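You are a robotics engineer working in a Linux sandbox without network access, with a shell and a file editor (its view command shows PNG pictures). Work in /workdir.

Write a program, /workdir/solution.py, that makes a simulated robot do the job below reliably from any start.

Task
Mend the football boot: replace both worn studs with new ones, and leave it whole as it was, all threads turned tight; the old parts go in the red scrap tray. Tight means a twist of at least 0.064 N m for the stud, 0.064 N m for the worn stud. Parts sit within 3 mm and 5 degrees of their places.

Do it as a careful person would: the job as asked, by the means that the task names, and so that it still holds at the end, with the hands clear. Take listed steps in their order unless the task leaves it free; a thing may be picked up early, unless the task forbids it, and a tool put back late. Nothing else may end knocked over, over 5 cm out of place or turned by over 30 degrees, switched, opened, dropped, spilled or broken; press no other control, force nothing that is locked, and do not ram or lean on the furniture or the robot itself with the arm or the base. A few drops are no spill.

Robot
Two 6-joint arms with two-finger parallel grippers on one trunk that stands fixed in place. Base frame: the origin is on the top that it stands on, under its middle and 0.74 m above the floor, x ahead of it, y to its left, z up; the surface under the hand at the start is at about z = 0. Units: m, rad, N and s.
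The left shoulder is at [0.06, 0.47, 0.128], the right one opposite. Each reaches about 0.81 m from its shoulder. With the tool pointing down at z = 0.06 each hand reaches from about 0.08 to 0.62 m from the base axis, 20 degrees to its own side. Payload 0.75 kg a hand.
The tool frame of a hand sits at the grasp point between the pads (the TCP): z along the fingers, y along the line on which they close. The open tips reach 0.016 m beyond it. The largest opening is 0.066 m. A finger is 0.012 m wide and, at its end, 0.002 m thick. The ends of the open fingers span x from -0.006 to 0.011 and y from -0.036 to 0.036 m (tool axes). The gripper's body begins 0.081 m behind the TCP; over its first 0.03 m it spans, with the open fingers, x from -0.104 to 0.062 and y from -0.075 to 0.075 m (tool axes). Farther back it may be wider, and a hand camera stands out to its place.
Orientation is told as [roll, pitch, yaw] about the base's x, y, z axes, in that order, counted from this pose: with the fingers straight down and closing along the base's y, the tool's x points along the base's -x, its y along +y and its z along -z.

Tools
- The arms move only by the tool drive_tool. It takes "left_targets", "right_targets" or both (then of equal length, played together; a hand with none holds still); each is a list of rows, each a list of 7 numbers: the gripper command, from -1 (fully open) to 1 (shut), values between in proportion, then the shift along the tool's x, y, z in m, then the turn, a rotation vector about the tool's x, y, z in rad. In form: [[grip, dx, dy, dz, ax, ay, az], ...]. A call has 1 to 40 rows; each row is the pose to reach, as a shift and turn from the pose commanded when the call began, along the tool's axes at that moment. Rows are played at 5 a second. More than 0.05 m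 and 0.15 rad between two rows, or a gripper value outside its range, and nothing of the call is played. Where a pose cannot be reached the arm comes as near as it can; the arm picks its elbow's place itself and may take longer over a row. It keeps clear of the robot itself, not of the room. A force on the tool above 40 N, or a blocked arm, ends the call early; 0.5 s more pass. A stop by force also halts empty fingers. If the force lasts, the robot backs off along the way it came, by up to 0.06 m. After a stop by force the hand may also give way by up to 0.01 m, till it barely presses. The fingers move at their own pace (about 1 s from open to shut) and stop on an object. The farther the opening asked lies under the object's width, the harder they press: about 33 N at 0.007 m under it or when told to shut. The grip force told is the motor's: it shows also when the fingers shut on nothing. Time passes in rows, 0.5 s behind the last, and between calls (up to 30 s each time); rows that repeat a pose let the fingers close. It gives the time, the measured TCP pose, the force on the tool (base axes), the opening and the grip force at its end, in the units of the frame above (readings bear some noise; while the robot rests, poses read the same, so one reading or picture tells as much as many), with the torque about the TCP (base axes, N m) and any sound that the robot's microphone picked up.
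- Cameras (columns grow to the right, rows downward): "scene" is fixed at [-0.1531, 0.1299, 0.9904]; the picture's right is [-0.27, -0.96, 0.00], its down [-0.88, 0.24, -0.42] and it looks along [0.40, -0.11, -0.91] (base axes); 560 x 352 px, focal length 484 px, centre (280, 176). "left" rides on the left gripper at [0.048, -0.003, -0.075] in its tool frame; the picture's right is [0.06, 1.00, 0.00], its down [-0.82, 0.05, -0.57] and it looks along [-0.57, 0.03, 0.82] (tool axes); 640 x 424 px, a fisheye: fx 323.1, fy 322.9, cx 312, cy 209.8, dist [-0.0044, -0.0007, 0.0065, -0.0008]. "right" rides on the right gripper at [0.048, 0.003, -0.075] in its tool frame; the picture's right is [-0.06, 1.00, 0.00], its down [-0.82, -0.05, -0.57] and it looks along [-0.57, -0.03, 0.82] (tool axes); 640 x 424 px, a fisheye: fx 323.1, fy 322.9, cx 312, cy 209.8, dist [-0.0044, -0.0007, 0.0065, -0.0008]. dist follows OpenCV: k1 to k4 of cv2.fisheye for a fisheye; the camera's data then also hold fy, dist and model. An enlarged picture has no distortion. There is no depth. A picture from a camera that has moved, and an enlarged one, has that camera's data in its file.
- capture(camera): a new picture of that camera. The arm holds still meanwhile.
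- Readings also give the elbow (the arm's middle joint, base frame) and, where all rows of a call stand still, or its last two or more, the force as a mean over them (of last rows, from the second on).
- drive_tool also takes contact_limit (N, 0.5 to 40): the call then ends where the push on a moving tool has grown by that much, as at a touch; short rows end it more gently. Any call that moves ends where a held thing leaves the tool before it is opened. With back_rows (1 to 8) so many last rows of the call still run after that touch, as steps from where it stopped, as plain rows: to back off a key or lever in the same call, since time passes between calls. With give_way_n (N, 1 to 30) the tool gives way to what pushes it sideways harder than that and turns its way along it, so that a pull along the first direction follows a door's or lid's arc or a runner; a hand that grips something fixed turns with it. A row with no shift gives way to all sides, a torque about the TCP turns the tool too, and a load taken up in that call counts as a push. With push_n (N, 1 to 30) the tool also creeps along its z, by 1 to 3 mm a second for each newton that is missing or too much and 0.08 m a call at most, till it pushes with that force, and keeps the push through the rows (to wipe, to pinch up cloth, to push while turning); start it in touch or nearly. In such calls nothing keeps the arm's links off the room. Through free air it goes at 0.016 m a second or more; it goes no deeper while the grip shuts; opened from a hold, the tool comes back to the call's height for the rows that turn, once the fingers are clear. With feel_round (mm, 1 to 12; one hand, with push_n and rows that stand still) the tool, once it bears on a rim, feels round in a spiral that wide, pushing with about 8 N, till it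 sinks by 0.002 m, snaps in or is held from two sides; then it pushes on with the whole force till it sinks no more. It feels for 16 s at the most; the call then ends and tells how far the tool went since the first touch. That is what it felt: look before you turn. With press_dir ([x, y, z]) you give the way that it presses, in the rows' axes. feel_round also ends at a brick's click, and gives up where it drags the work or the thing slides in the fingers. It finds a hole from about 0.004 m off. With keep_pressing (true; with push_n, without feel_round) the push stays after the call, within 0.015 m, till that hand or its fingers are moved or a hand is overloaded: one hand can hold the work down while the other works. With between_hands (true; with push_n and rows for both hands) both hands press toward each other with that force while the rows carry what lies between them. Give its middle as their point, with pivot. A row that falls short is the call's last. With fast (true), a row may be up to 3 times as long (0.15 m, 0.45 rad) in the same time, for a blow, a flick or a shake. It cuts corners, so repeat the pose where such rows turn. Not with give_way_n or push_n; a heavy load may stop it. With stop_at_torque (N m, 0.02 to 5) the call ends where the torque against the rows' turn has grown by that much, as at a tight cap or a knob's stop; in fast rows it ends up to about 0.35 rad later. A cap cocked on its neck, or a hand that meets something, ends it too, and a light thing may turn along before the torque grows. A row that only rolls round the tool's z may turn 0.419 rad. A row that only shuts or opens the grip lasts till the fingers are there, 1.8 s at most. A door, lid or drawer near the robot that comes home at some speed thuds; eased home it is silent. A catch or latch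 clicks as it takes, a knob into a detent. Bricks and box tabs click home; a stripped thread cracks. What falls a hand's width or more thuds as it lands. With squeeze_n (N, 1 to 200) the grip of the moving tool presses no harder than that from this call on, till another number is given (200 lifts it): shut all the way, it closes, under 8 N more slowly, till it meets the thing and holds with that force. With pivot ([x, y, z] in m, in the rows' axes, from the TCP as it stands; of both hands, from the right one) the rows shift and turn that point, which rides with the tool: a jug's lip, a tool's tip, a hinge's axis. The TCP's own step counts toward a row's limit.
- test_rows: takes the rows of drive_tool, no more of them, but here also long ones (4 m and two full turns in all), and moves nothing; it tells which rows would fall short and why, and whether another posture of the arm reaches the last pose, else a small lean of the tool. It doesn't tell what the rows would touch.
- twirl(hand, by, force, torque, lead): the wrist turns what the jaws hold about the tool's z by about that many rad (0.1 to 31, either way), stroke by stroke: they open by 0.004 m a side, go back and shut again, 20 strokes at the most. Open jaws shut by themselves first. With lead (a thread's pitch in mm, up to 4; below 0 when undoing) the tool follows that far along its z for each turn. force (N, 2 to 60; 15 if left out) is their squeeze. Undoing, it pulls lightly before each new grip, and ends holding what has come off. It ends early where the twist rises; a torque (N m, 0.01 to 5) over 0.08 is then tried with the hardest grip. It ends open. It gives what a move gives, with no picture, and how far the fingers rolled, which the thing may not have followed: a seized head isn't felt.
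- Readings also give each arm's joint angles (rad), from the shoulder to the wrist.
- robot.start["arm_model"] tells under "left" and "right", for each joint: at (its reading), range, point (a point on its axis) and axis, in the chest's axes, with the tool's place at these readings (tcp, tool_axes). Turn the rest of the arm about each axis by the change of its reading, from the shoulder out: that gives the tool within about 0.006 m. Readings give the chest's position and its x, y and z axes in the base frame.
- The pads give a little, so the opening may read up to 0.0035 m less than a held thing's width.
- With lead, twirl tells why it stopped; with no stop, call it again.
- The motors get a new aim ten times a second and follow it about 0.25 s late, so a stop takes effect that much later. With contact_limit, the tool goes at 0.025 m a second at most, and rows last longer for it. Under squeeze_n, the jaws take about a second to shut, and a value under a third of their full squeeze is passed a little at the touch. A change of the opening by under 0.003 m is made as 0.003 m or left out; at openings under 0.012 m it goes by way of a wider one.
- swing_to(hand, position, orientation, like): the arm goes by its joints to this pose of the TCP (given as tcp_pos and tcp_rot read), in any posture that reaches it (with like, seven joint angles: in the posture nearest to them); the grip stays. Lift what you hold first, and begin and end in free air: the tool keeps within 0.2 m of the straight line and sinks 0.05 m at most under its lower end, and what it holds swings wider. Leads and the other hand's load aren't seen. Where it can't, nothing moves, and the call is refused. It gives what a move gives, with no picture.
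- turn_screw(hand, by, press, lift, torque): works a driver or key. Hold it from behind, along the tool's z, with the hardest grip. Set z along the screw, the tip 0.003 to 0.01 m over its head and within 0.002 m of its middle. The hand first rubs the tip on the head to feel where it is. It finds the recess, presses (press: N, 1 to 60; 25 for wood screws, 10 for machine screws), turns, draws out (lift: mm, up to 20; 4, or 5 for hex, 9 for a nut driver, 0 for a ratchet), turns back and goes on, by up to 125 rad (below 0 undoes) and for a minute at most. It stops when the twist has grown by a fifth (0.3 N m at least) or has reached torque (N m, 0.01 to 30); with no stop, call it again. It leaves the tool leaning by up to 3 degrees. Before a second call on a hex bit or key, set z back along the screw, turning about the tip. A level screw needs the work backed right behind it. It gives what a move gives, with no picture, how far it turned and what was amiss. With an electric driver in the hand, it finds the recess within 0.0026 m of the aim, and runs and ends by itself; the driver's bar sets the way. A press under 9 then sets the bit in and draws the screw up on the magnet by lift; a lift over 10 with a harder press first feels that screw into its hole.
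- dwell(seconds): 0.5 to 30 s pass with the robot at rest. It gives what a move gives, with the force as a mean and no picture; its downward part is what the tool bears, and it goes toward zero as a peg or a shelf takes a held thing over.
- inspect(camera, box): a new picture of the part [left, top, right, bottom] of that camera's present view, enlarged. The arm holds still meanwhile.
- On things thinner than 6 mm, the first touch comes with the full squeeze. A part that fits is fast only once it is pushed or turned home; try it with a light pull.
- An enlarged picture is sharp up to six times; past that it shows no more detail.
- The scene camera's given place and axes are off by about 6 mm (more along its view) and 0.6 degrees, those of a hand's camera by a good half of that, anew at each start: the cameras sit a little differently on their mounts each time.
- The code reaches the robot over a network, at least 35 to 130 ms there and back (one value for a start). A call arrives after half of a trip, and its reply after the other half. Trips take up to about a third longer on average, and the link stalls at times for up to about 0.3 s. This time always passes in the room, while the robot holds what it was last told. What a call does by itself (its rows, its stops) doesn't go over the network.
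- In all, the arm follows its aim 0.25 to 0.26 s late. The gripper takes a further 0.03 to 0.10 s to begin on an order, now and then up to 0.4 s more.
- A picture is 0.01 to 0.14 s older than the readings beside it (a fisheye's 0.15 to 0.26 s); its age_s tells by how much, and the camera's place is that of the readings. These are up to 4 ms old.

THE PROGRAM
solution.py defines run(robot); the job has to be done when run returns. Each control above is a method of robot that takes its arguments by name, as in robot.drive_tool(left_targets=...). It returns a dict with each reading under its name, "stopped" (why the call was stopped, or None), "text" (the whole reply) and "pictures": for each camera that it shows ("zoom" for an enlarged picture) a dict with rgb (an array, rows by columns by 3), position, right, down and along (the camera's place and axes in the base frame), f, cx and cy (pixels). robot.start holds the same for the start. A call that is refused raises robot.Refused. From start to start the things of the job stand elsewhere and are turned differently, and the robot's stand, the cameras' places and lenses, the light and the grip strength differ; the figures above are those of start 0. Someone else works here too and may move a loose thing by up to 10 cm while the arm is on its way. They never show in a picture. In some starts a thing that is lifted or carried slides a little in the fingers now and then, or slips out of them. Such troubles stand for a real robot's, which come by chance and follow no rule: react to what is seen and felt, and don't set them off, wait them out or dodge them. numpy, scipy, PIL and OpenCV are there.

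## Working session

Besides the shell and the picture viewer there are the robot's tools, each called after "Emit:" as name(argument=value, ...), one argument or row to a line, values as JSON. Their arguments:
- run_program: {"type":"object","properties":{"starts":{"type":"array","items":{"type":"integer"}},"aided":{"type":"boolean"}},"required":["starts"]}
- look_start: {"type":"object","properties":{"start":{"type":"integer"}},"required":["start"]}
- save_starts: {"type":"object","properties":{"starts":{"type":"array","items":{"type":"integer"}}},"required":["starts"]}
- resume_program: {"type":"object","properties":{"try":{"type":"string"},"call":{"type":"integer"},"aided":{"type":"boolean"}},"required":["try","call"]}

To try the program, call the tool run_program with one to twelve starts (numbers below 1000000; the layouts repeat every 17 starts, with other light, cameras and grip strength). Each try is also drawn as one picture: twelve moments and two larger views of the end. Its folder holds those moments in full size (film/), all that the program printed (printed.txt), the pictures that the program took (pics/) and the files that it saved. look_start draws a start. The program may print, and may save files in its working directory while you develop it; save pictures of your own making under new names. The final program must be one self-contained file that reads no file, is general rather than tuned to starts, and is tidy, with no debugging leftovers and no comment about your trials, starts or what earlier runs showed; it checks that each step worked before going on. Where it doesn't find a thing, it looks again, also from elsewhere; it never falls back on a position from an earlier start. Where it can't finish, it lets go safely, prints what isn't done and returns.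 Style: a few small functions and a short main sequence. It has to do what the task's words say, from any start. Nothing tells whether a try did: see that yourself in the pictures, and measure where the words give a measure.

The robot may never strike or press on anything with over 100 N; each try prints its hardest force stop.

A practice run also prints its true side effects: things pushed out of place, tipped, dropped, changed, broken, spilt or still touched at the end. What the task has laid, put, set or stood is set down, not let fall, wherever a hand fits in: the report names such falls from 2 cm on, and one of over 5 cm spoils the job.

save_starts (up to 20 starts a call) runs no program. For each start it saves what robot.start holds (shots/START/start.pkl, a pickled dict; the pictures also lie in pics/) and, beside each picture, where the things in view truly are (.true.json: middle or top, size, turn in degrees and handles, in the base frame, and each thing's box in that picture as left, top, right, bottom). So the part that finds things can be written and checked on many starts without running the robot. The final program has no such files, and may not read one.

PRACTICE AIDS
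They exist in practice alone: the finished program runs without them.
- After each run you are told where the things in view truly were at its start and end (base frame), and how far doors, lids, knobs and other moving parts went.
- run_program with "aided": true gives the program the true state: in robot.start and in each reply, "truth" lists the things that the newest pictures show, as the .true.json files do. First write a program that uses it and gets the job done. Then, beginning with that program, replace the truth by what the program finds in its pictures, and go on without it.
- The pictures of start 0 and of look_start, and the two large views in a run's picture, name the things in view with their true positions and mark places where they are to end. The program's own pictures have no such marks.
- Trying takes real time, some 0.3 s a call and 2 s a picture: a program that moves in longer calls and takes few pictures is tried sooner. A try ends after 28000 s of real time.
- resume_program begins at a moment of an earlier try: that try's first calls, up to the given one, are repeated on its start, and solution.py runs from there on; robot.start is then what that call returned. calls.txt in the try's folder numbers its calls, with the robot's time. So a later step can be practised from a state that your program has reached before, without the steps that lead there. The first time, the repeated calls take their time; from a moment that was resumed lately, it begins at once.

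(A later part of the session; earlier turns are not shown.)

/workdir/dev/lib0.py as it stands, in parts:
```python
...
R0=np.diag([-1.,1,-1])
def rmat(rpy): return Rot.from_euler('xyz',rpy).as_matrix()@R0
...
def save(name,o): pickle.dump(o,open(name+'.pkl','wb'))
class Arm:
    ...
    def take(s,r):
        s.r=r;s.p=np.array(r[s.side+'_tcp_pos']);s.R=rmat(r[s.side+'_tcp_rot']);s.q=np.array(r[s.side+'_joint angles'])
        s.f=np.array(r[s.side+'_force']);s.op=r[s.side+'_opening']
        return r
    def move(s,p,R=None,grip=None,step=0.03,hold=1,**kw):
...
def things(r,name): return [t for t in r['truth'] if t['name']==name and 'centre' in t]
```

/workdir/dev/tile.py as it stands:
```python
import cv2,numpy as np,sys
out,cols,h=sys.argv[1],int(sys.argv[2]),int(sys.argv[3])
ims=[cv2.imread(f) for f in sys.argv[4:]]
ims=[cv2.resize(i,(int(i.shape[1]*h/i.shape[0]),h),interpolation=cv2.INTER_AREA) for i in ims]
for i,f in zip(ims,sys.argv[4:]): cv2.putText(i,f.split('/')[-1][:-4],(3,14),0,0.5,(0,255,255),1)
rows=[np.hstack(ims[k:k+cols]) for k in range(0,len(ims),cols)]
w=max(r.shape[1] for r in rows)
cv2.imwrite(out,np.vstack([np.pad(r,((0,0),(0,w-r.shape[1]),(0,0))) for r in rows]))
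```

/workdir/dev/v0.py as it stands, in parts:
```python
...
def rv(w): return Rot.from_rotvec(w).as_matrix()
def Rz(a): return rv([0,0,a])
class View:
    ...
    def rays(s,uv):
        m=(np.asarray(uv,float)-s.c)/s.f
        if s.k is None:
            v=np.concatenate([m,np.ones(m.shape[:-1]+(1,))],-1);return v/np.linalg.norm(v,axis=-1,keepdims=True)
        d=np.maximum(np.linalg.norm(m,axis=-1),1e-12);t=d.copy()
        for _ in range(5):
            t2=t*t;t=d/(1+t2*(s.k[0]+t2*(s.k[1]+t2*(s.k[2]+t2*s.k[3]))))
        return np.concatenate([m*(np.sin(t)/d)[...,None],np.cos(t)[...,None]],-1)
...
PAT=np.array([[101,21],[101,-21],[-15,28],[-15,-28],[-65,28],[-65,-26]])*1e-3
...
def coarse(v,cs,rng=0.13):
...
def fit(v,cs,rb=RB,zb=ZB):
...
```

```bash
cd /workdir
cat > dev/e3.py <<'E'
def run(robot):
    L=Arm(robot,'left');A=Arm(robot,'right')
    data=[]
    def shot(arm,tag,zoom=None):
        arm.take(robot.dwell(seconds=0.5))
        r=robot.capture(camera=arm.side)
        data.append(dict(tag=tag,side=arm.side,pic=r['pictures'][arm.side],read={k:v for k,v in arm.r.items() if k!='pictures'},cp=arm.cp,cR=arm.cR,truth=r.get('truth')))
        for b in zoom or []:
            z=robot.inspect(camera=arm.side,box=b); data[-1].setdefault('zooms',[]).append(z['pictures']['zoom'])
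    W=sorted([np.array(t['centre']) for t in things(robot.start,'worn stud')],key=lambda p:p[1])
    L.move([0.36,0.38,0.25],rmat([0,0,0]));A.move([0.36,-0.38,0.25],rmat([0,0,0]))
    for a in (L,A):
        for g in (-1,-0.3,0.4):
            a.move(a.cp,grip=g,hold=4)
            h=108*(1-g)/2
            shot(a,'f',[[int(312-h-60),105,int(312-h+50),215],[int(312+h-50),105,int(312+h+60),215]])
        a.move(a.cp,grip=-1,hold=4)
    for a,w,s in ((L,W[1],-1),(A,W[0],1)):
        home=a.cp.copy()
        for yaw in (-1.2,-0.4,0.4,1.2,2.0,2.8):
            a.move([w[0],w[1],0.205],rmat([0,0,s*yaw]));shot(a,'b')
        a.move(home,rmat([0,0,0]))
    save('data',dict(data=data,truth=robot.start['truth']))
E
cat dev/lib0.py dev/e3.py | sed 's/^        print(.move.*$//' > solution.py
```

```text
(no output)
```

Emit:
run_program(
  starts=[2,5,6],
  aided=true,
)

```text
start 2: the program ran to its end; ended at 84 s after 72 calls; force stops 0; side effects: none; picture: runs/004_start2/film.png
truly, at the start (base frame, m): football boot middle [0.206, -0.001, 0.074], turned -61.0 degrees; stud middle [0.244, -0.238, 0.037], turned -91.0 degrees; stud middle [0.273, -0.079, 0.154], turned -61.0 degrees; stud middle [0.174, -0.002, 0.154], turned -61.0 degrees; stud middle [0.244, -0.288, 0.037], turned -91.0 degrees; stud middle [0.151, 0.043, 0.154], turned -61.0 degrees; stud middle [0.198, 0.069, 0.154], turned -61.0 degrees; worn stud middle [0.237, -0.1, 0.152], turned -61.0 degrees; worn stud middle [0.223, 0.026, 0.152], turned -61.0 degrees; red scrap tray top [0.253, 0.235, 0.004], turned -100.0 degrees; stud block middle [0.244, -0.263, 0.015], turned -91.0 degrees; red scrap tray middle [0.253, 0.235, 0.013], turned -100.0 degrees
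truly, at the end (base frame, m): football boot middle [0.206, -0.001, 0.074], turned -61.0 degrees; stud middle [0.244, -0.238, 0.037], turned -91.0 degrees; stud middle [0.273, -0.079, 0.154], turned -61.0 degrees; stud middle [0.174, -0.002, 0.154], turned -61.0 degrees; stud middle [0.244, -0.288, 0.037], turned -91.0 degrees; stud middle [0.151, 0.043, 0.154], turned -61.0 degrees; stud middle [0.198, 0.069, 0.154], turned -61.0 degrees; worn stud middle [0.237, -0.1, 0.152], turned -61.0 degrees; worn stud middle [0.223, 0.026, 0.152], turned -61.0 degrees; red scrap tray top [0.253, 0.235, 0.004], turned -100.0 degrees; stud block middle [0.244, -0.263, 0.015], turned -91.0 degrees; red scrap tray middle [0.253, 0.235, 0.013], turned -100.0 degrees

start 5: the program ran to its end; ended at 82 s after 72 calls; force stops 0; side effects: none; picture: runs/004_start5/film.png
truly, at the start (base frame, m): football boot middle [0.216, -0.001, 0.074], turned -116.0 degrees; stud middle [0.333, -0.236, 0.037], turned -84.0 degrees; stud middle [0.191, -0.101, 0.154], turned -116.0 degrees; stud middle [0.197, 0.024, 0.154], turned -116.0 degrees; stud middle [0.338, -0.285, 0.037], turned -84.0 degrees; stud middle [0.221, 0.068, 0.154], turned -116.0 degrees; stud middle [0.269, 0.045, 0.154], turned -116.0 degrees; worn stud middle [0.153, -0.083, 0.152], turned -116.0 degrees; worn stud middle [0.247, 0.0, 0.152], turned -116.0 degrees; red scrap tray top [0.298, 0.235, 0.004], turned -62.0 degrees; red scrap tray middle [0.298, 0.235, 0.013], turned -62.0 degrees; stud block middle [0.336, -0.26, 0.015], turned -84.0 degrees
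truly, at the end (base frame, m): football boot middle [0.216, -0.001, 0.074], turned -116.0 degrees; stud middle [0.333, -0.236, 0.037], turned -84.0 degrees; stud middle [0.191, -0.101, 0.154], turned -116.0 degrees; stud middle [0.197, 0.024, 0.154], turned -116.0 degrees; stud middle [0.338, -0.285, 0.037], turned -84.0 degrees; stud middle [0.221, 0.068, 0.154], turned -116.0 degrees; stud middle [0.269, 0.045, 0.154], turned -116.0 degrees; worn stud middle [0.153, -0.083, 0.152], turned -116.0 degrees; worn stud middle [0.247, 0.0, 0.152], turned -116.0 degrees; red scrap tray top [0.298, 0.235, 0.004], turned -62.0 degrees; stud block middle [0.336, -0.26, 0.015], turned -84.0 degrees; red scrap tray middle [0.298, 0.235, 0.013], turned -62.0 degrees

start 6: the program ran to its end; ended at 84 s after 72 calls; force stops 0; side effects: none; picture: runs/004_start6/film.png
truly, at the start (base frame, m): football boot middle [0.194, -0.007, 0.074], turned -91.0 degrees; stud middle [0.297, -0.228, 0.037], turned -65.0 degrees; stud middle [0.213, -0.109, 0.154], turned -91.0 degrees; stud middle [0.167, 0.008, 0.154], turned -91.0 degrees; stud middle [0.319, -0.273, 0.037], turned -65.0 degrees; stud middle [0.17, 0.058, 0.154], turned -91.0 degrees; stud middle [0.224, 0.057, 0.154], turned -91.0 degrees; worn stud middle [0.171, -0.108, 0.152], turned -91.0 degrees; worn stud middle [0.223, 0.007, 0.152], turned -91.0 degrees; red scrap tray top [0.302, 0.232, 0.004], turned -71.0 degrees; stud block middle [0.308, -0.251, 0.015], turned -65.0 degrees; red scrap tray middle [0.302, 0.232, 0.013], turned -71.0 degrees
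truly, at the end (base frame, m): football boot middle [0.194, -0.007, 0.074], turned -91.0 degrees; stud middle [0.297, -0.228, 0.037], turned -65.0 degrees; stud middle [0.213, -0.109, 0.154], turned -91.0 degrees; stud middle [0.167, 0.008, 0.154], turned -91.0 degrees; stud middle [0.319, -0.273, 0.037], turned -65.0 degrees; stud middle [0.17, 0.058, 0.154], turned -91.0 degrees; stud middle [0.224, 0.057, 0.154], turned -91.0 degrees; worn stud middle [0.171, -0.108, 0.152], turned -91.0 degrees; worn stud middle [0.223, 0.007, 0.152], turned -91.0 degrees; red scrap tray top [0.302, 0.232, 0.004], turned -71.0 degrees; stud block middle [0.308, -0.251, 0.015], turned -65.0 degrees; red scrap tray middle [0.302, 0.232, 0.013], turned -71.0 degrees
```

```bash
cd /workdir; P=runs/004_start2/pics; Z=($(ls $P/*zoom.png)); Z6=($(ls runs/004_start6/pics/*zoom.png)); python3 dev/tile.py dev/t.png 4 400 ${Z[0]} ${Z[1]} ${Z[4]} ${Z[5]} ${Z[6]} ${Z[7]} ${Z6[6]} ${Z6[7]}
```

```text
(no output)
```

View /workdir/dev/t.png

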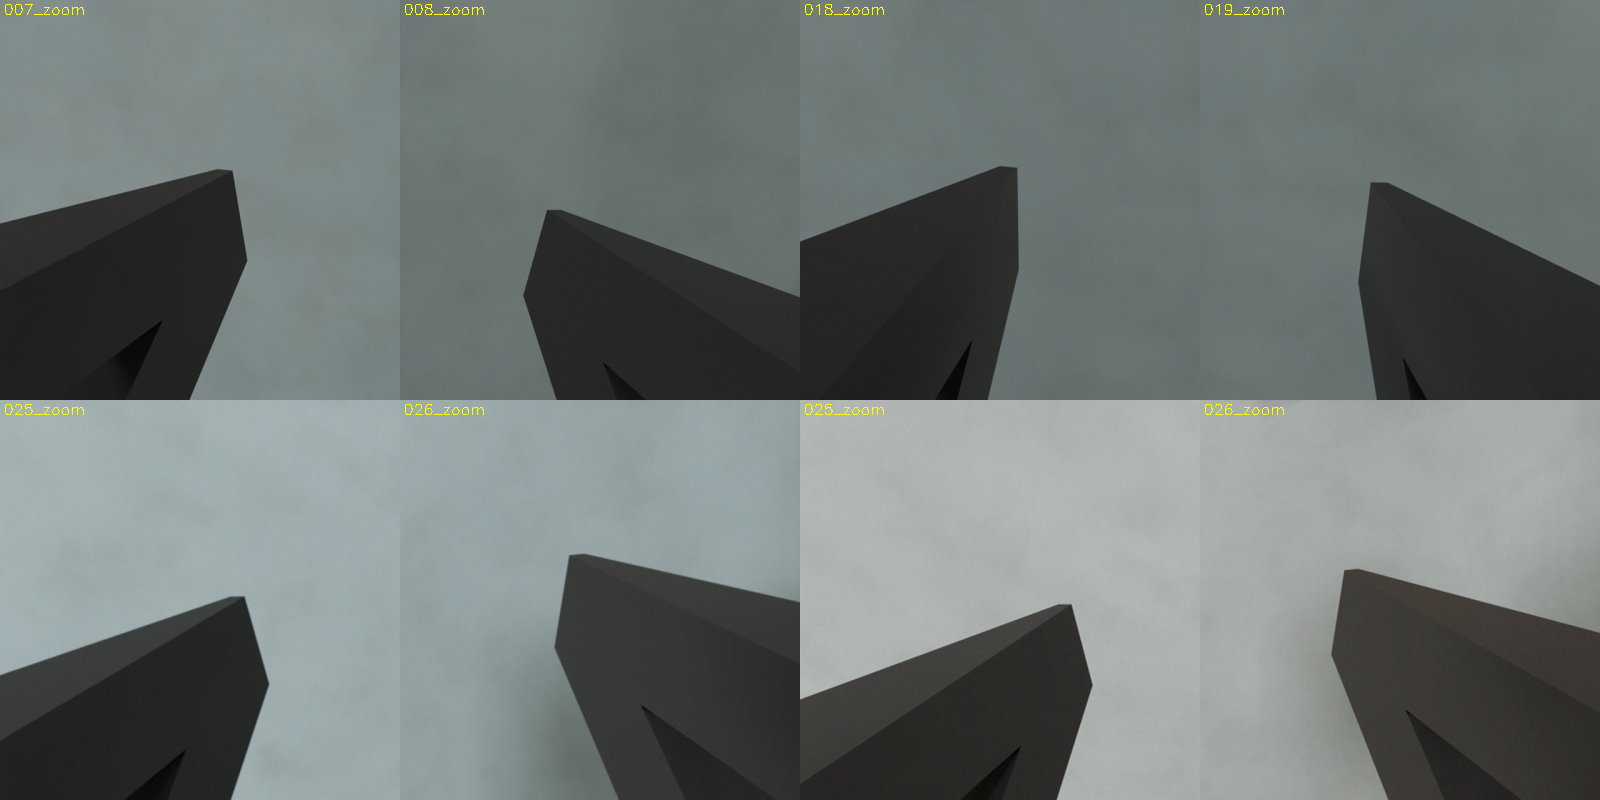

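```bash
cd /workdir; cat > dev/t2.py <<'E'
import sys;sys.path.insert(0,'dev')
from v0 import *
from lib0 import rmat
def corners(v,sgn):
    g=cv2.GaussianBlur(v.rgb.astype(np.float32).mean(2),(0,0),1.0)
    t,_=cv2.threshold(g.astype(np.uint8),0,255,cv2.THRESH_OTSU)
    m=(g<t).astype(np.uint8)
    c=max(cv2.findContours(m,cv2.RETR_EXTERNAL,cv2.CHAIN_APPROX_NONE)[0],key=cv2.contourArea)[:,0].astype(float)
    c=c[(c.min(1)>3)&(c.max(1)<636)]
    A=c[np.argmax(c@[sgn*0.6,-0.8])]
    lo=c[(c[:,1]>A[1]+40)&(c[:,1]<A[1]+300)&(sgn*(c[:,0]-A[0])>-130)]
    d=lo[np.argmax(lo[:,1])]-A; n=np.array([d[1],-d[0]])*sgn
    B=lo[np.argmax(lo@n)]
    return A,B
for s in (2,5,6):
    DD=pickle.load(open(f'runs/004_start{s}/data.pkl','rb'));D=DD['data']
    b=[t for t in DD['truth'] if t['name']=='football boot'][0]
    cs=PAT@Rz(np.radians(b['yaw']))[:2,:2].T+b['centre'][:2]
    for side in ('left','right'):
        rows=[];obs=[]
        for d in D:
            if d['side']!=side: continue
            p=np.array(d['read'][side+'_tcp_pos']);R=rmat(d['read'][side+'_tcp_rot'])
            if d['tag']=='f':
                for z,sg in zip(d['zooms'],(1,-1)):
                    v=View(z);A,B=corners(v,sg)
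                    obs.append((-sg,d['read'][side+'_opening'],R.T@(v.P-p),R.T@v.R@v.rays(A),R.T@v.R@v.rays(B)))
            else:
                v=View(d['pic']);P0,R0=v.P.copy(),v.R.copy();coarse(v,cs);E,r=fit(v,cs)
                C=v.R@R0.T;dt=v.P+C@(p-P0)-p
                rows.append((C@R,dt,np.degrees(Rot.from_matrix(C).as_rotvec()),len(E)))
        A=np.vstack([np.c_[np.eye(2),r[0][:2,:2]] for r in rows]);y=np.concatenate([r[1][:2] for r in rows])
        x=np.linalg.lstsq(A,y,rcond=None)[0]
        print(s,side,'roll fit: arm err',(x[:2]*1e3).round(1),'cam off',(x[2:]*1e3).round(2),'res',(np.abs(A@x-y).max()*1e3).round(2),'dz',np.round([r[1][2]*1e3 for r in rows],1),'rot',np.mean([r[2] for r in rows],0).round(1),np.std([r[2] for r in rows],0).round(2),[r[3] for r in rows])
        for k,nm in ((3,'A'),(4,'B')):
            def f(u): 
                out=[]
                for o in obs:
                    X=u+[0,o[0]*o[1]/2,0]-o[2];out.append(np.cross(X,o[k]))
                return np.concatenate(out)*1e3
            r=least_squares(f,[0,0,0.016]);print('    ',nm,(r.x*1e3).round(2),'corrected xy',((r.x[:2]+x[2:])*1e3).round(2),'res',np.abs(r.fun).max().round(2),[o[1] for o in obs[::2]])
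E
time python3 dev/t2.py
```

```text
2 left roll fit: arm err [-1.   4.9] cam off [0.67 1.16] res 0.59 dz [1.9 2.2 1.6 2.  1.7 1.9] rot [-1.1  4.   2.5] [0.33 0.16 0.05] [197, 256, 196, 257, 195, 210]
     A [ 7.61 -1.07 14.46] corrected xy [8.28 0.09] res 0.21 [0.066, 0.043, 0.02]
     B [-2.56 -1.02 14.65] corrected xy [-1.89  0.14] res 0.34 [0.066, 0.043, 0.02]
2 right roll fit: arm err [ 1.7 -5.5] cam off [-1.94 -0.75] res 1.89 dz [-2.3 -2.9 -0.8 -1.6 -0.9 -1.2] rot [0.6 2.1 0.7] [1.19 0.95 0.15] [125, 123, 239, 194, 238, 165]
     A [ 9.96  0.01 12.73] corrected xy [ 8.02 -0.74] res 0.38 [0.066, 0.043, 0.02]
     B [-0.17 -0.02 12.92] corrected xy [-2.11 -0.77] res 0.45 [0.066, 0.043, 0.02]
5 left roll fit: arm err [-4.3 -9.9] cam off [-4.84  2.07] res 0.16 dz [0.2 0.6 1.2 0.8 0.6 0.6] rot [-1.8 -2.1  0.3] [0.34 0.27 0.03] [190, 195, 189, 145, 168, 234]
     A [13.66 -2.21 16.09] corrected xy [ 8.82 -0.14] res 0.27 [0.066, 0.043, 0.02]
     B [ 3.49 -2.19 16.27] corrected xy [-1.35 -0.13] res 0.25 [0.066, 0.043, 0.02]
5 right roll fit: arm err [ 6.3 -1.1] cam off [-1.35  1.17] res 0.53 dz [-6.1 -5.7 -5.7 -6.1 -5.9 -5.9] rot [-2.  -2.7  5.7] [0.28 0.49 0.06] [123, 184, 197, 249, 163, 283]
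     A [ 8.93 -1.45 10.6 ] corrected xy [ 7.58 -0.27] res 0.22 [0.066, 0.043, 0.02]
     B [-1.27 -1.54 10.66] corrected xy [-2.62 -0.37] res 0.27 [0.066, 0.043, 0.02]
6 left roll fit: arm err [-2.4 -3.8] cam off [-0.59  3.51] res 0.52 dz [2.8 3.2 2.9 2.7 3.1 3. ] rot [-1.3 -1.2  1.8] [0.19 0.28 0.06] [152, 209, 189, 188, 233, 174]
     A [ 9.26 -3.12 17.76] corrected xy [8.67 0.38] res 0.29 [0.066, 0.043, 0.0199]
     B [-0.9  -3.09 17.9 ] corrected xy [-1.5   0.42] res 0.33 [0.066, 0.043, 0.0199]
6 right roll fit: arm err [-3.3 -0.3] cam off [ 3.11 -0.73] res 0.49 dz [1.2 2.  1.2 1.6 1.9 1.5] rot [0.8 1.1 1.4] [0.24 0.51 0.04] [98, 274, 129, 250, 183, 230]
     A [ 4.73  0.94 19.32] corrected xy [7.84 0.22] res 0.24 [0.066, 0.043, 0.0199]
     B [-5.47  0.86 19.6 ] corrected xy [-2.35  0.13] res 0.19 [0.066, 0.043, 0.0199]
real	0m13.840s
user	0m13.641s
sys	0m0.210s
```

```bash
cd /workdir
cat > dev/kin.py <<'E'
class Kin:
    def __init__(s,start,side):
        m=start['arm_model'][side];s.at=np.array(m['at']);s.pt=np.array(m['point'])+start['chest position'];s.ax=np.array(m['axis'])
        s.tcp=np.array(m['tcp'])+start['chest position'];u,_,vt=np.linalg.svd(np.array(m['tool_axes']).T);s.R=u@vt;s.rng=np.array(m['range'])
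        s.j=[i for i in range(7) if np.any(s.ax[i])]
    def fk(s,q):
        R=np.eye(3);t=np.zeros(3);J=[]
        for i in s.j:
            a=s.ax[i]/np.linalg.norm(s.ax[i]);J.append((R@a,R@s.pt[i]+t))
            M=Rot.from_rotvec(a*(q[i]-s.at[i])).as_matrix();t=t+R@(s.pt[i]-M@s.pt[i]);R=R@M
        p=R@s.tcp+t
        return p,R@s.R,np.array([np.r_[np.cross(a,p-o),a] for a,o in J]).T
    def ik(s,p,R,q):
        q=np.array(q,float)
        for _ in range(40):
            p1,R1,J=s.fk(q);e=np.r_[p-p1,Rot.from_matrix(R@R1.T).as_rotvec()]
            if np.abs(e).max()<1e-6:break
            d=np.linalg.solve(J.T@J+1e-6*np.eye(6),J.T@e);q[s.j]+=d*min(1,0.3/np.abs(d).max())
        return q
E
cat > dev/e4.py <<'E'
def run(robot):
    L=Arm(robot,'left');A=Arm(robot,'right');K=Kin(robot.start,'right')
    L.move([0.2,0.38,0.29])
    p=np.array([0.244,-0.109,0.22]);R=rmat([0,0,1.0])
    def go(p,hold=1):
        A.move(p,R,hold=hold);qc=K.ik(p,R,A.q);qr=K.ik(A.p,A.R,A.q)
        print('cmd',((p-p0)*1e3).round(1),'read',((A.p-p0)*1e3).round(1),'dq mrad',((qr-qc)[K.j]*1e3).round(1),'q',(qr[K.j]*1e3).round(0),'F',A.f,'t',A.r['t'])
    p0=p.copy()
    go(p);go(p,5);go(p,10)
    for ax in (2,1,0):
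        for d in [-1]*4+[1]*7+[-3]:
            p[ax]+=d*0.001;go(p)
        print()
    for d in (-15,15,-15,-15):
        p[2]+=d*0.001;go(p)
E
cat dev/lib0.py dev/kin.py dev/e4.py | sed 's/^        print(.move.*$//' > solution.py
```

```text
(no output)
```

Emit:
run_program(
  starts=[0],
)

```text
start 0: the program ran to its end; ended at 49 s after 44 calls; force stops 0; side effects: none; picture: runs/005_start0/film.png
truly, at the start (base frame, m): football boot middle [0.199, -0.017, 0.074], turned -52.0 degrees; stud middle [0.292, -0.234, 0.037], turned -74.0 degrees; stud middle [0.277, -0.083, 0.154], turned -52.0 degrees; stud middle [0.167, -0.022, 0.154], turned -52.0 degrees; stud middle [0.305, -0.282, 0.037], turned -74.0 degrees; stud middle [0.138, 0.019, 0.154], turned -52.0 degrees; stud middle [0.181, 0.052, 0.154], turned -52.0 degrees; worn stud middle [0.244, -0.109, 0.152], turned -52.0 degrees; worn stud middle [0.212, 0.013, 0.152], turned -52.0 degrees; red scrap tray top [0.323, 0.265, 0.004], turned -69.0 degrees; stud block middle [0.298, -0.258, 0.015], turned -74.0 degrees; red scrap tray middle [0.323, 0.265, 0.013], turned -69.0 degrees
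truly, at the end (base frame, m): football boot middle [0.199, -0.017, 0.074], turned -52.0 degrees; stud middle [0.292, -0.234, 0.037], turned -74.0 degrees; stud middle [0.277, -0.083, 0.154], turned -52.0 degrees; stud middle [0.167, -0.022, 0.154], turned -52.0 degrees; stud middle [0.305, -0.282, 0.037], turned -74.0 degrees; stud middle [0.138, 0.019, 0.154], turned -52.0 degrees; stud middle [0.181, 0.052, 0.154], turned -52.0 degrees; worn stud middle [0.244, -0.109, 0.152], turned -52.0 degrees; worn stud middle [0.212, 0.013, 0.152], turned -52.0 degrees; red scrap tray top [0.323, 0.265, 0.004], turned -69.0 degrees; stud block middle [0.298, -0.258, 0.015], turned -74.0 degrees; red scrap tray middle [0.323, 0.265, 0.013], turned -69.0 degrees
-2. 1588.  100.] F [-1.  -2.2 -1.5] t 32.6
cmd [0. 0. 0.] read [-0.2  1.4  0.2] dq mrad [ 3.1  2.8 -4.5 -2.2 -0.1  1. ] q [1103.  159. 1395.   -2. 1587.  100.] F [ 1.2  1.8 -0.4] t 33.5

cmd [-1.  0.  0.] read [-0.3  1.  -0.9] dq mrad [ 0.5  5.7 -4.7 -1.8  1.2 -1.6] q [1102.  160. 1397.   -2. 1587.  100.] F [1.1 1.8 1.5] t 34.5
cmd [-2.  0.  0.] read [-0.6  0.6 -1.5] dq mrad [-1.6  6.2 -3.4 -1.7  0.4 -3.6] q [1103.  159. 1401.   -2. 1586.  100.] F [0.9 1.9 0.8] t 35.5
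cmd [-3.  0.  0.] read [-1.   0.7 -1.6] dq mrad [-2.8  7.5 -4.8 -1.7  0.5 -4.8] q [1104.  159. 1401.   -2. 1586.  101.] F [1.8 2.  1.3] t 36.5
cmd [-4.  0.  0.] read [-2.7  0.6 -2.5] dq mrad [-1.6  8.8 -3.5 -1.3  1.9 -3.6] q [1107.  158. 1405.   -1. 1587.  104.] F [1.4 2.5 1.9] t 37.5
cmd [-3.  0.  0.] read [-2.8  0.6 -2.5] dq mrad [ 0.8  7.1 -1.2 -1.3  1.3 -1.2] q [1107.  158. 1405.   -1. 1586.  105.] F [0.3 1.2 0.7] t 38.5
cmd [-2.  0.  0.] read [-2.8  0.5 -2.5] dq mrad [ 2.9  5.2  1.3 -1.3  0.6  0.9] q [1107.  158. 1405.   -1. 1586.  104.] F [0.5 1.1 0.8] t 39.5
cmd [-1.  0.  0.] read [-1.6  0.  -2.6] dq mrad [ 2.   4.   3.3 -1.3 -0.1 -0.1] q [1104.  158. 1405.   -1. 1586.  101.] F [-0.1  0.3 -0.8] t 40.4
cmd [0. 0. 0.] read [-1.5  0.1 -2.5] dq mrad [ 4.   2.8  4.5 -1.3 -0.2  2. ] q [1104.  159. 1404.   -1. 1587.  101.] F [-0.2 -0.5 -1.4] t 41.4
cmd [1. 0. 0.] read [ 0.2 -0.9 -2.3] dq mrad [ 1.4  0.8  6.6 -1.3 -0.2 -0.6] q [1099.  158. 1404.   -1. 1587.   96.] F [-0.4  0.2 -0.4] t 42.4
cmd [2. 0. 0.] read [ 1.1 -1.4 -2. ] dq mrad [ 1.1 -2.3  9.8 -1.5 -2.3 -0.9] q [1097.  157. 1405.   -1. 1586.   94.] F [-0.5 -1.1 -1.1] t 43.4
cmd [3. 0. 0.] read [ 2.5 -1.4 -1.6] dq mrad [ 0.4 -3.   9.4 -1.7 -3.2 -1.7] q [1094.  158. 1403.   -2. 1585.   91.] F [-0.5 -1.3 -1.5] t 44.4
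cmd [0. 0. 0.] read [ 2.  -1.  -1.4] dq mrad [-5.7  2.1  1.8  0.3 -0.9 -7.6] q [1094.  158. 1402.    0. 1586.   91.] F [-0.5  0.6  0.4] t 45.3

cmd [  0.   0. -15.] read [  1.1  -1.1 -14.4] dq mrad [-3.8  0.3 -2.5  0.3  5.1 -5.8] q [1096.  157. 1447.    0. 1542.   93.] F [1.2 1.7 1.3] t 46.3
cmd [0. 0. 0.] read [ 0.  -1.2 -3.7] dq mrad [-0.8  2.5  8.9 -1.1 -2.3 -2.8] q [1099.  158. 1409.   -1. 1585.   96.] F [-0.7 -0.1 -1.9] t 47.3
cmd [  0.   0. -15.] read [  0.6  -0.4 -14.3] dq mrad [-1.9  1.  -3.7  0.2  4.7 -3.9] q [1098.  157. 1446.    0. 1542.   95.] F [-0.3  2.4  1.4] t 48.3
cmd [  0.   0. -30.] read [  0.9  -0.1 -26.7] dq mrad [-1.9 -1.8 -8.6 -0.3  7.4 -3.9] q [1098.  157. 1487.   -0. 1495.   95.] F [0.4 1.5 0.1] t 49.2
```

```bash
cd /workdir; cat $(ls -d runs/* | tail -1)/printed.txt | head -12
```

```text
cmd [0. 0. 0.] read [ 0.5  1.9 -1.7] dq mrad [  2.5  13.2 -12.2  -3.    8.4   4.4] q [1102.  169. 1388.   -3. 1595.  104.] F [0.9 2.6 1.9] t 5.5
cmd [0. 0. 0.] read [ 0.4  1.8 -1.9] dq mrad [  2.6  12.7 -10.9  -3.    7.6   4.5] q [1102.  169. 1389.   -3. 1594.  104.] F [0.4 2.8 1. ] t 7.3
cmd [0. 0. 0.] read [ 0.3  1.6 -1.9] dq mrad [ 2.7 10.6 -8.  -3.2  4.8  4.7] q [1103.  166. 1392.   -3. 1592.  104.] F [1.1 1.5 0.8] t 10.1
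cmd [ 0.  0. -1.] read [ 0.1  1.5 -3. ] dq mrad [ 2.9 11.3 -8.7 -3.   6.7  4.9] q [1103.  167. 1395.   -3. 1590.  104.] F [0.7 2.3 0.5] t 11.1
cmd [ 0.  0. -2.] read [ 0.   1.5 -4.5] dq mrad [ 3.1 12.6 -8.7 -2.8  7.5  5. ] q [1103.  168. 1398.   -3. 1588.  104.] F [2.2 3.5 1.2] t 12.1
cmd [ 0.  0. -3.] read [ 0.   1.6 -4.5] dq mrad [  3.3  11.5 -10.6  -3.    8.4   5.2] q [1103.  167. 1399.   -3. 1585.  104.] F [0.6 2.  1.3] t 13.1
cmd [ 0.  0. -4.] read [ 0.1  1.  -6.1] dq mrad [ 2.3 11.2 -8.1 -2.8  8.3  4.3] q [1102.  167. 1405.   -3. 1582.  103.] F [1.1 3.1 0.9] t 14.0
cmd [ 0.  0. -3.] read [ 0.   0.9 -6.1] dq mrad [ 2.4 10.7 -4.1 -2.8  4.8  4.4] q [1102.  166. 1406.   -3. 1582.  103.] F [0.3 1.  0.2] t 15.0
cmd [ 0.  0. -2.] read [ 0.   0.9 -6. ] dq mrad [ 2.4 10.7 -1.1 -2.8  1.8  4.4] q [1102.  166. 1406.   -3. 1582.  103.] F [ 0.9  1.  -0.4] t 16.0
cmd [ 0.  0. -1.] read [ 0.   0.9 -5.9] dq mrad [ 2.4 10.6  2.  -2.8 -1.2  4.4] q [1102.  166. 1405.   -3. 1582.  103.] F [ 0.   1.5 -1. ] t 16.9
cmd [0. 0. 0.] read [-0.6  0.4 -5.6] dq mrad [ 3.5 10.2  4.9 -3.5 -0.7  5.4] q [1103.  166. 1405.   -3. 1586.  105.] F [-0.2 -1.3 -1.5] t 17.9
cmd [0. 0. 1.] read [-0.4  0.3 -3.8] dq mrad [ 3.1  8.8  4.1 -3.7 -0.5  3. ] q [1103.  165. 1401.   -4. 1590.  102.] F [-0.9 -0.3 -1.3] t 18.9
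```

```bash
cd /workdir
cat > dev/lib1.py <<'E'
R0=np.diag([-1.,1,-1])
def rmat(rpy): return Rot.from_euler('xyz',rpy).as_matrix()@R0
def rlog(R): return Rot.from_matrix(R).as_rotvec()
def down(yaw): return Rz(yaw)@R0
def things(r,name): return [t for t in r['truth'] if t['name']==name and 'centre' in t]
def mm(x): return np.round(np.asarray(x)*1e3,1)
def tip_corners(v,sgn):
    g=cv2.GaussianBlur(v.rgb.astype(np.float32).mean(2),(0,0),1.0)
    t,_=cv2.threshold(g.astype(np.uint8),0,255,cv2.THRESH_OTSU)
    m=(g<t).astype(np.uint8)
    c=max(cv2.findContours(m,cv2.RETR_EXTERNAL,cv2.CHAIN_APPROX_NONE)[0],key=cv2.contourArea)[:,0].astype(float)
    c=c[(c.min(1)>3)&(c.max(1)<636)]
    A=c[np.argmax(c@[sgn*0.6,-0.8])]
    lo=c[(c[:,1]>A[1]+40)&(c[:,1]<A[1]+300)&(sgn*(c[:,0]-A[0])>-130)]
    d=lo[np.argmax(lo[:,1])]-A; n=np.array([d[1],-d[0]])*sgn
    return A,lo[np.argmax(lo@n)]
SKIP=('_joint','_elbow','chest','joints allow','_tcp_','_force:','_ft_t','_opening')
class Hand:
    def __init__(s,robot,side):
        s.robot=robot;s.side=side;s.take(robot.start);s.grip=-1;s.C=np.eye(3);s.d=np.zeros(3);s.off=np.zeros(3);s.seen=False
    def take(s,r):
        s.r=r;s.rp=np.array(r[s.side+'_tcp_pos']);s.rR=rmat(r[s.side+'_tcp_rot']);s.q=np.array(r[s.side+'_joint angles'])
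        s.f=np.array(r[s.side+'_force']);s.op=r[s.side+'_opening'];s.tq=np.array(r[s.side+'_ft_torque'])
        return r
    @property
    def p(s): return s.rp+s.d
    @property
    def R(s): return s.C@s.rR
    def say(s,tag):
        R=s.R
        print(f"[{s.r['t']:.0f}]",tag,s.side[0],'p',mm(s.p),'tilt',np.degrees([R[1,2],-R[0,2]]).round(1),'yaw %.0f'%np.degrees(np.arctan2(-R[0,1],R[1,1])),'F',s.f,'tq',s.tq,'op',mm(s.op),'ff',s.r[s.side+'_finger_force'],s.r['stopped'] or '',
              [l for l in s.r['text'].split('\n') if not any(k in l for k in SKIP) and not l.startswith('t:')])
    def rel(s,d=(0,0,0),w=(0,0,0),grip=None,step=0.03,hold=1,**kw):
        if grip is not None:s.grip=grip
        d=s.rR.T@np.array(d,float);w=s.rR.T@np.array(w,float)
        n=int(max(1,np.ceil(np.linalg.norm(d)/step),np.ceil(np.linalg.norm(w)/0.13)))
        rows=[[float(x) for x in (s.grip,*(d*k/n),*(w*k/n))] for k in list(range(1,n+1))+[n]*hold]
        return s.take(s.robot.drive_tool(**{s.side+'_targets':rows},**kw))
    def move(s,p,R=None,**kw):
        return s.rel(np.array(p)-s.p,(0,0,0) if R is None else rlog(s.C.T@R@s.rR.T),**kw)
    def settle(s,p,R=None,tol=0.0006,n=10):
        for i in range(n):
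            e=np.array(p)-s.p;w=np.zeros(3) if R is None else rlog(s.C.T@R@s.rR.T)
            if np.abs(e).max()<tol and np.abs(w).max()<0.01:break
            s.rel(e,w*0.7)
        return i
    def width(s,w,**kw): return s.rel(grip=float(np.clip(1-w/0.033,-1,1)),hold=2,**kw)
    def shot(s,box=None):
        r=s.robot.capture(camera=s.side) if box is None else s.robot.inspect(camera=s.side,box=[int(b) for b in box])
        s.truth=r.get('truth')
        v=View(r['pictures'][s.side if box is None else 'zoom'])
        v.tP=s.rR.T@(v.P-s.rp)-s.off;v.tR=s.rR.T@v.R
        v.P=s.p+s.R@v.tP;v.R=s.R@v.tR
        return v
    def calibrate(s):
        obs=[]
        for sg,box in ((1,[144,105,254,215]),(-1,[370,105,480,215])):
            v=s.shot(box);A,B=tip_corners(v,sg)
            obs+=[(np.array([0.0082,-sg*s.op/2,0.0154])-v.tP,v.tR@v.rays(A)),(np.array([-0.0019,-sg*s.op/2,0.0156])-v.tP,v.tR@v.rays(B))]
        r=least_squares(lambda u:np.concatenate([np.cross(X+u*1e-3,d) for X,d in obs])*1e3,np.zeros(3))
        s.off=s.off+r.x*1e-3;print(s.side,'cam off',r.x.round(2),'res',np.abs(r.fun).max().round(2))
    def look(s,cs):
        s.take(s.robot.dwell(seconds=0.5))
        v=s.shot();coarse(v,cs,0.13 if not s.seen else 0.04);s.seen=True
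        E,r=fit(v,cs)
        R=v.R@v.tR.T;p=v.P-R@v.tP
        print('   look',np.bincount(E[:,0].astype(int),minlength=6),'rms %.2f'%np.sqrt(np.median(r*r)),'change',mm(p-s.p),np.degrees(rlog(R@s.R.T)).round(1),'C',np.degrees(rlog(R@s.rR.T)).round(1),'d',mm(p-s.rp))
        s.C=R@s.rR.T;s.d=p-s.rp
        return v
def setup(robot,name='state'):
    st=robot.start;b=things(st,'football boot')[0]
    cs=PAT@Rz(np.radians(b['yaw']))[:2,:2].T+b['centre'][:2]
    L,A=Hand(robot,'left'),Hand(robot,'right')
    return L,A,cs,np.radians(b['yaw'])
def tr(h,name='stud'):
    print('   truth',[(t['name'],t['centre'],t['yaw'],t['tilt']) for t in h.truth if t['name'].endswith(name) and 'centre' in t and np.linalg.norm(np.array(t['centre'])-h.p)<0.04])
E
cat > dev/e5.py <<'E'
def run(robot):
    L,A,cs,by=setup(robot)
    L.move([0.3,0.38,0.27],down(0));A.move([0.38,-0.38,0.25],down(0))
    A.calibrate()
    yaw=by+np.pi-0.1
    A.move([*cs[1],0.215],down(yaw));A.look(cs)
    A.settle([*cs[1],0.19],down(yaw));A.look(cs);A.width(0.026)
    print(A.settle([*cs[1],0.182],down(yaw)));A.look(cs);A.say('hover')
    A.width(0.026)
    print(A.settle([*cs[1],0.167],down(yaw)));A.say('down');A.look(cs);A.shot([252,90,372,210])
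    A.rel(grip=1,hold=3,squeeze_n=15);A.say('shut');A.look(cs);A.shot([252,90,372,210]);tr(A)
    for k in range(4):
        A.take(robot.twirl(hand='right',by=-6.3,force=25,lead=-1.0));A.say('twirl');A.shot();tr(A);A.shot([252,90,372,210])
        if A.op<0.016:break
E
cat dev/v0.py dev/lib1.py dev/e5.py > solution.py
```

```text
(no output)
```

Emit:
run_program(
  starts=[0],
  aided=true,
)

```text
start 0: the program ran to its end; ended at 182 s after 56 calls; force stops 0; side effects: none; picture: runs/006_start0/film.png
truly, at the start (base frame, m): football boot middle [0.199, -0.017, 0.074], turned -52.0 degrees; stud middle [0.292, -0.234, 0.037], turned -74.0 degrees; stud middle [0.277, -0.083, 0.154], turned -52.0 degrees; stud middle [0.167, -0.022, 0.154], turned -52.0 degrees; stud middle [0.305, -0.282, 0.037], turned -74.0 degrees; stud middle [0.138, 0.019, 0.154], turned -52.0 degrees; stud middle [0.181, 0.052, 0.154], turned -52.0 degrees; worn stud middle [0.244, -0.109, 0.152], turned -52.0 degrees; worn stud middle [0.212, 0.013, 0.152], turned -52.0 degrees; red scrap tray top [0.323, 0.265, 0.004], turned -69.0 degrees; stud block middle [0.298, -0.258, 0.015], turned -74.0 degrees; red scrap tray middle [0.323, 0.265, 0.013], turned -69.0 degrees
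truly, at the end (base frame, m): football boot middle [0.198, -0.017, 0.074], turned -52.0 degrees; stud middle [0.292, -0.234, 0.037], turned -74.0 degrees; stud middle [0.277, -0.084, 0.154], turned -52.0 degrees; stud middle [0.167, -0.022, 0.154], turned -52.0 degrees; stud middle [0.305, -0.282, 0.037], turned -74.0 degrees; stud middle [0.138, 0.019, 0.154], turned -52.0 degrees; stud middle [0.181, 0.052, 0.154], turned -52.0 degrees; worn stud middle [0.244, -0.109, 0.156], turned -61.0 degrees; worn stud middle [0.211, 0.012, 0.152], turned -52.0 degrees; red scrap tray top [0.323, 0.265, 0.004], turned -69.0 degrees; stud block middle [0.298, -0.258, 0.015], turned -74.0 degrees; red scrap tray middle [0.323, 0.265, 0.013], turned -69.0 degrees
right cam off [ 4.24 -0.2  -2.27] res 0.21
   look [51 62 41 40 40 31] rms 0.14 change [-6.6  5.3  0.7] [ 3.8  1.9 -3.9] C [ 3.8  1.9 -3.9] d [-6.6  5.3  0.7]
   look [48 58 40 40 38 20] rms 0.11 change [-0.5 -0.2 -0.7] [ 0.  -0.2 -0.1] C [ 3.8  1.7 -4. ] d [-7.1  5.1  0. ]
4
   look [35 54 38 39 36 22] rms 0.10 change [ 0.2  0.2 -0.1] [ 0.  -0.  -0.1] C [ 3.9  1.7 -4. ] d [-6.9  5.3 -0.1]
[30] hover r p [ 244.7 -109.9  181.5] tilt [ 0.1 -0.2] yaw 122 F [2.1 1.9 1.1] tq [-0.05 -0.01 -0.03] op 26.0 ff 0.0  ['left_mean force: [0.75, -0.42, 0.16]', 'right_mean force: [1.11, 1.87, 1.09]']
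9
[41] down r p [ 244.5 -108.6  166.6] tilt [ 0.1 -0. ] yaw 122 F [0.5 0.6 0.6] tq [-0.08  0.01 -0.02] op 26.0 ff 0.0  []
   look [30 50 38 34 33 19] rms 0.12 change [0.  0.  0.1] [-0.1 -0.  -0.2] C [ 3.8  1.7 -4.2] d [-6.9  5.3  0. ]
[44] shut r p [ 244.3 -108.5  166.2] tilt [ 0.1 -0.1] yaw 122 F [0.1 0.  4.9] tq [-0.06  0.02  0.07] op 12.4 ff 13.2  ['left_mean force: [0.76, -0.12, 0.42]', 'right_mean force: [0.66, 0.8, 3.6]']
   look [33 34 15 23 31 11] rms 0.10 change [-0.1 -0.1  0.2] [-0. -0. -0.] C [ 3.8  1.6 -4.2] d [-6.9  5.3  0.2]
   truth [('worn stud', [0.244, -0.109, 0.152], -52.0, 0)]
[92] twirl r p [ 245.5 -109.6  167.2] tilt [0.  0.2] yaw 32 F [-0.5 -0.6 -0.1] tq [ 0.08 -0.07  0.03] op 20.8 ff 0.2  ['left_mean force: [-0.21, 0.15, 0.1]', 'right_mean force: [-0.48, -1.14, -0.58]', 'fingers rolled: -6.301', 'strokes: 4']
   truth [('worn stud', [0.244, -0.109, 0.153], -58.0, 0)]
[117] twirl r p [ 245.  -110.4  168.1] tilt [-0.2  0.4] yaw -148 F [ 0.2  0.  -0.3] tq [ 0.06 -0.07  0.02] op 22.6 ff 0.1  ['left_mean force: [0.01, -0.17, 0.0]', 'right_mean force: [0.02, 0.28, -0.19]', 'fingers rolled: -6.283', 'strokes: 3']
   truth [('worn stud', [0.244, -0.109, 0.154], -58.0, 0)]
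[149] twirl r p [ 245.6 -109.8  168.8] tilt [-0.1  0.1] yaw -149 F [ 0.6  0.4 -1.2] tq [ 0.03 -0.06 -0.01] op 22.6 ff 0.0  ['left_mean force: [-0.03, -0.05, 0.09]', 'right_mean force: [0.0, -0.03, -0.34]', 'fingers rolled: -6.283', 'strokes: 3']
   truth [('worn stud', [0.244, -0.109, 0.155], -59.0, 0)]
[182] twirl r p [ 244.6 -110.8  169.7] tilt [-0.2  0.3] yaw -149 F [0.  0.1 0.3] tq [ 0.05 -0.07 -0.01] op 22.6 ff 0.0  ['left_mean force: [0.02, -0.3, -0.08]', 'right_mean force: [0.09, 0.28, -0.27]', 'fingers rolled: -6.283', 'strokes: 3']
   truth [('worn stud', [0.244, -0.109, 0.156], -61.0, 0)]
```

```bash
cd /workdir; P=runs/006_start0/pics; Z=($(ls $P/*zoom.png)); python3 dev/tile.py dev/t.png 4 400 ${Z[2]} ${Z[3]} ${Z[4]} ${Z[7]}; tail -5 runs/006_start0/calls.txt
cat > dev/e6.py <<'E'
def run(robot):
    A=Hand(robot,'right');A.off=np.array([4.24,-0.2,-2.27])*1e-3;A.C=rv(np.radians([3.8,1.6,-4.2]));A.d=np.array([-6.9,5.3,0.2])*1e-3;A.seen=True
    cs=PAT@Rz(np.radians(-52))[:2,:2].T+[0.199,-0.017]
    A.grip=1-0.0226/0.033
    for k in range(6):
        A.take(robot.twirl(hand='right',by=-2.1,force=25,lead=-1.0));A.say('twirl');A.shot();tr(A);A.shot([252,90,372,210])
        if A.op<0.016:break
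    print(A.r['text'])
    A.grip=1
    A.rel([0,0,0.012]);A.say('lift');A.shot();tr(A);A.shot([252,90,372,210])
    A.rel([0.012,0,0.012]);A.say('lift');A.shot();tr(A);A.shot([232,60,392,220])
E
cat dev/v0.py dev/lib1.py dev/e6.py > solution.py
```

```text
52 149.2 s capture
53 149.2 s inspect
54 181.7 s twirl
55 181.8 s capture
56 181.9 s inspect
```

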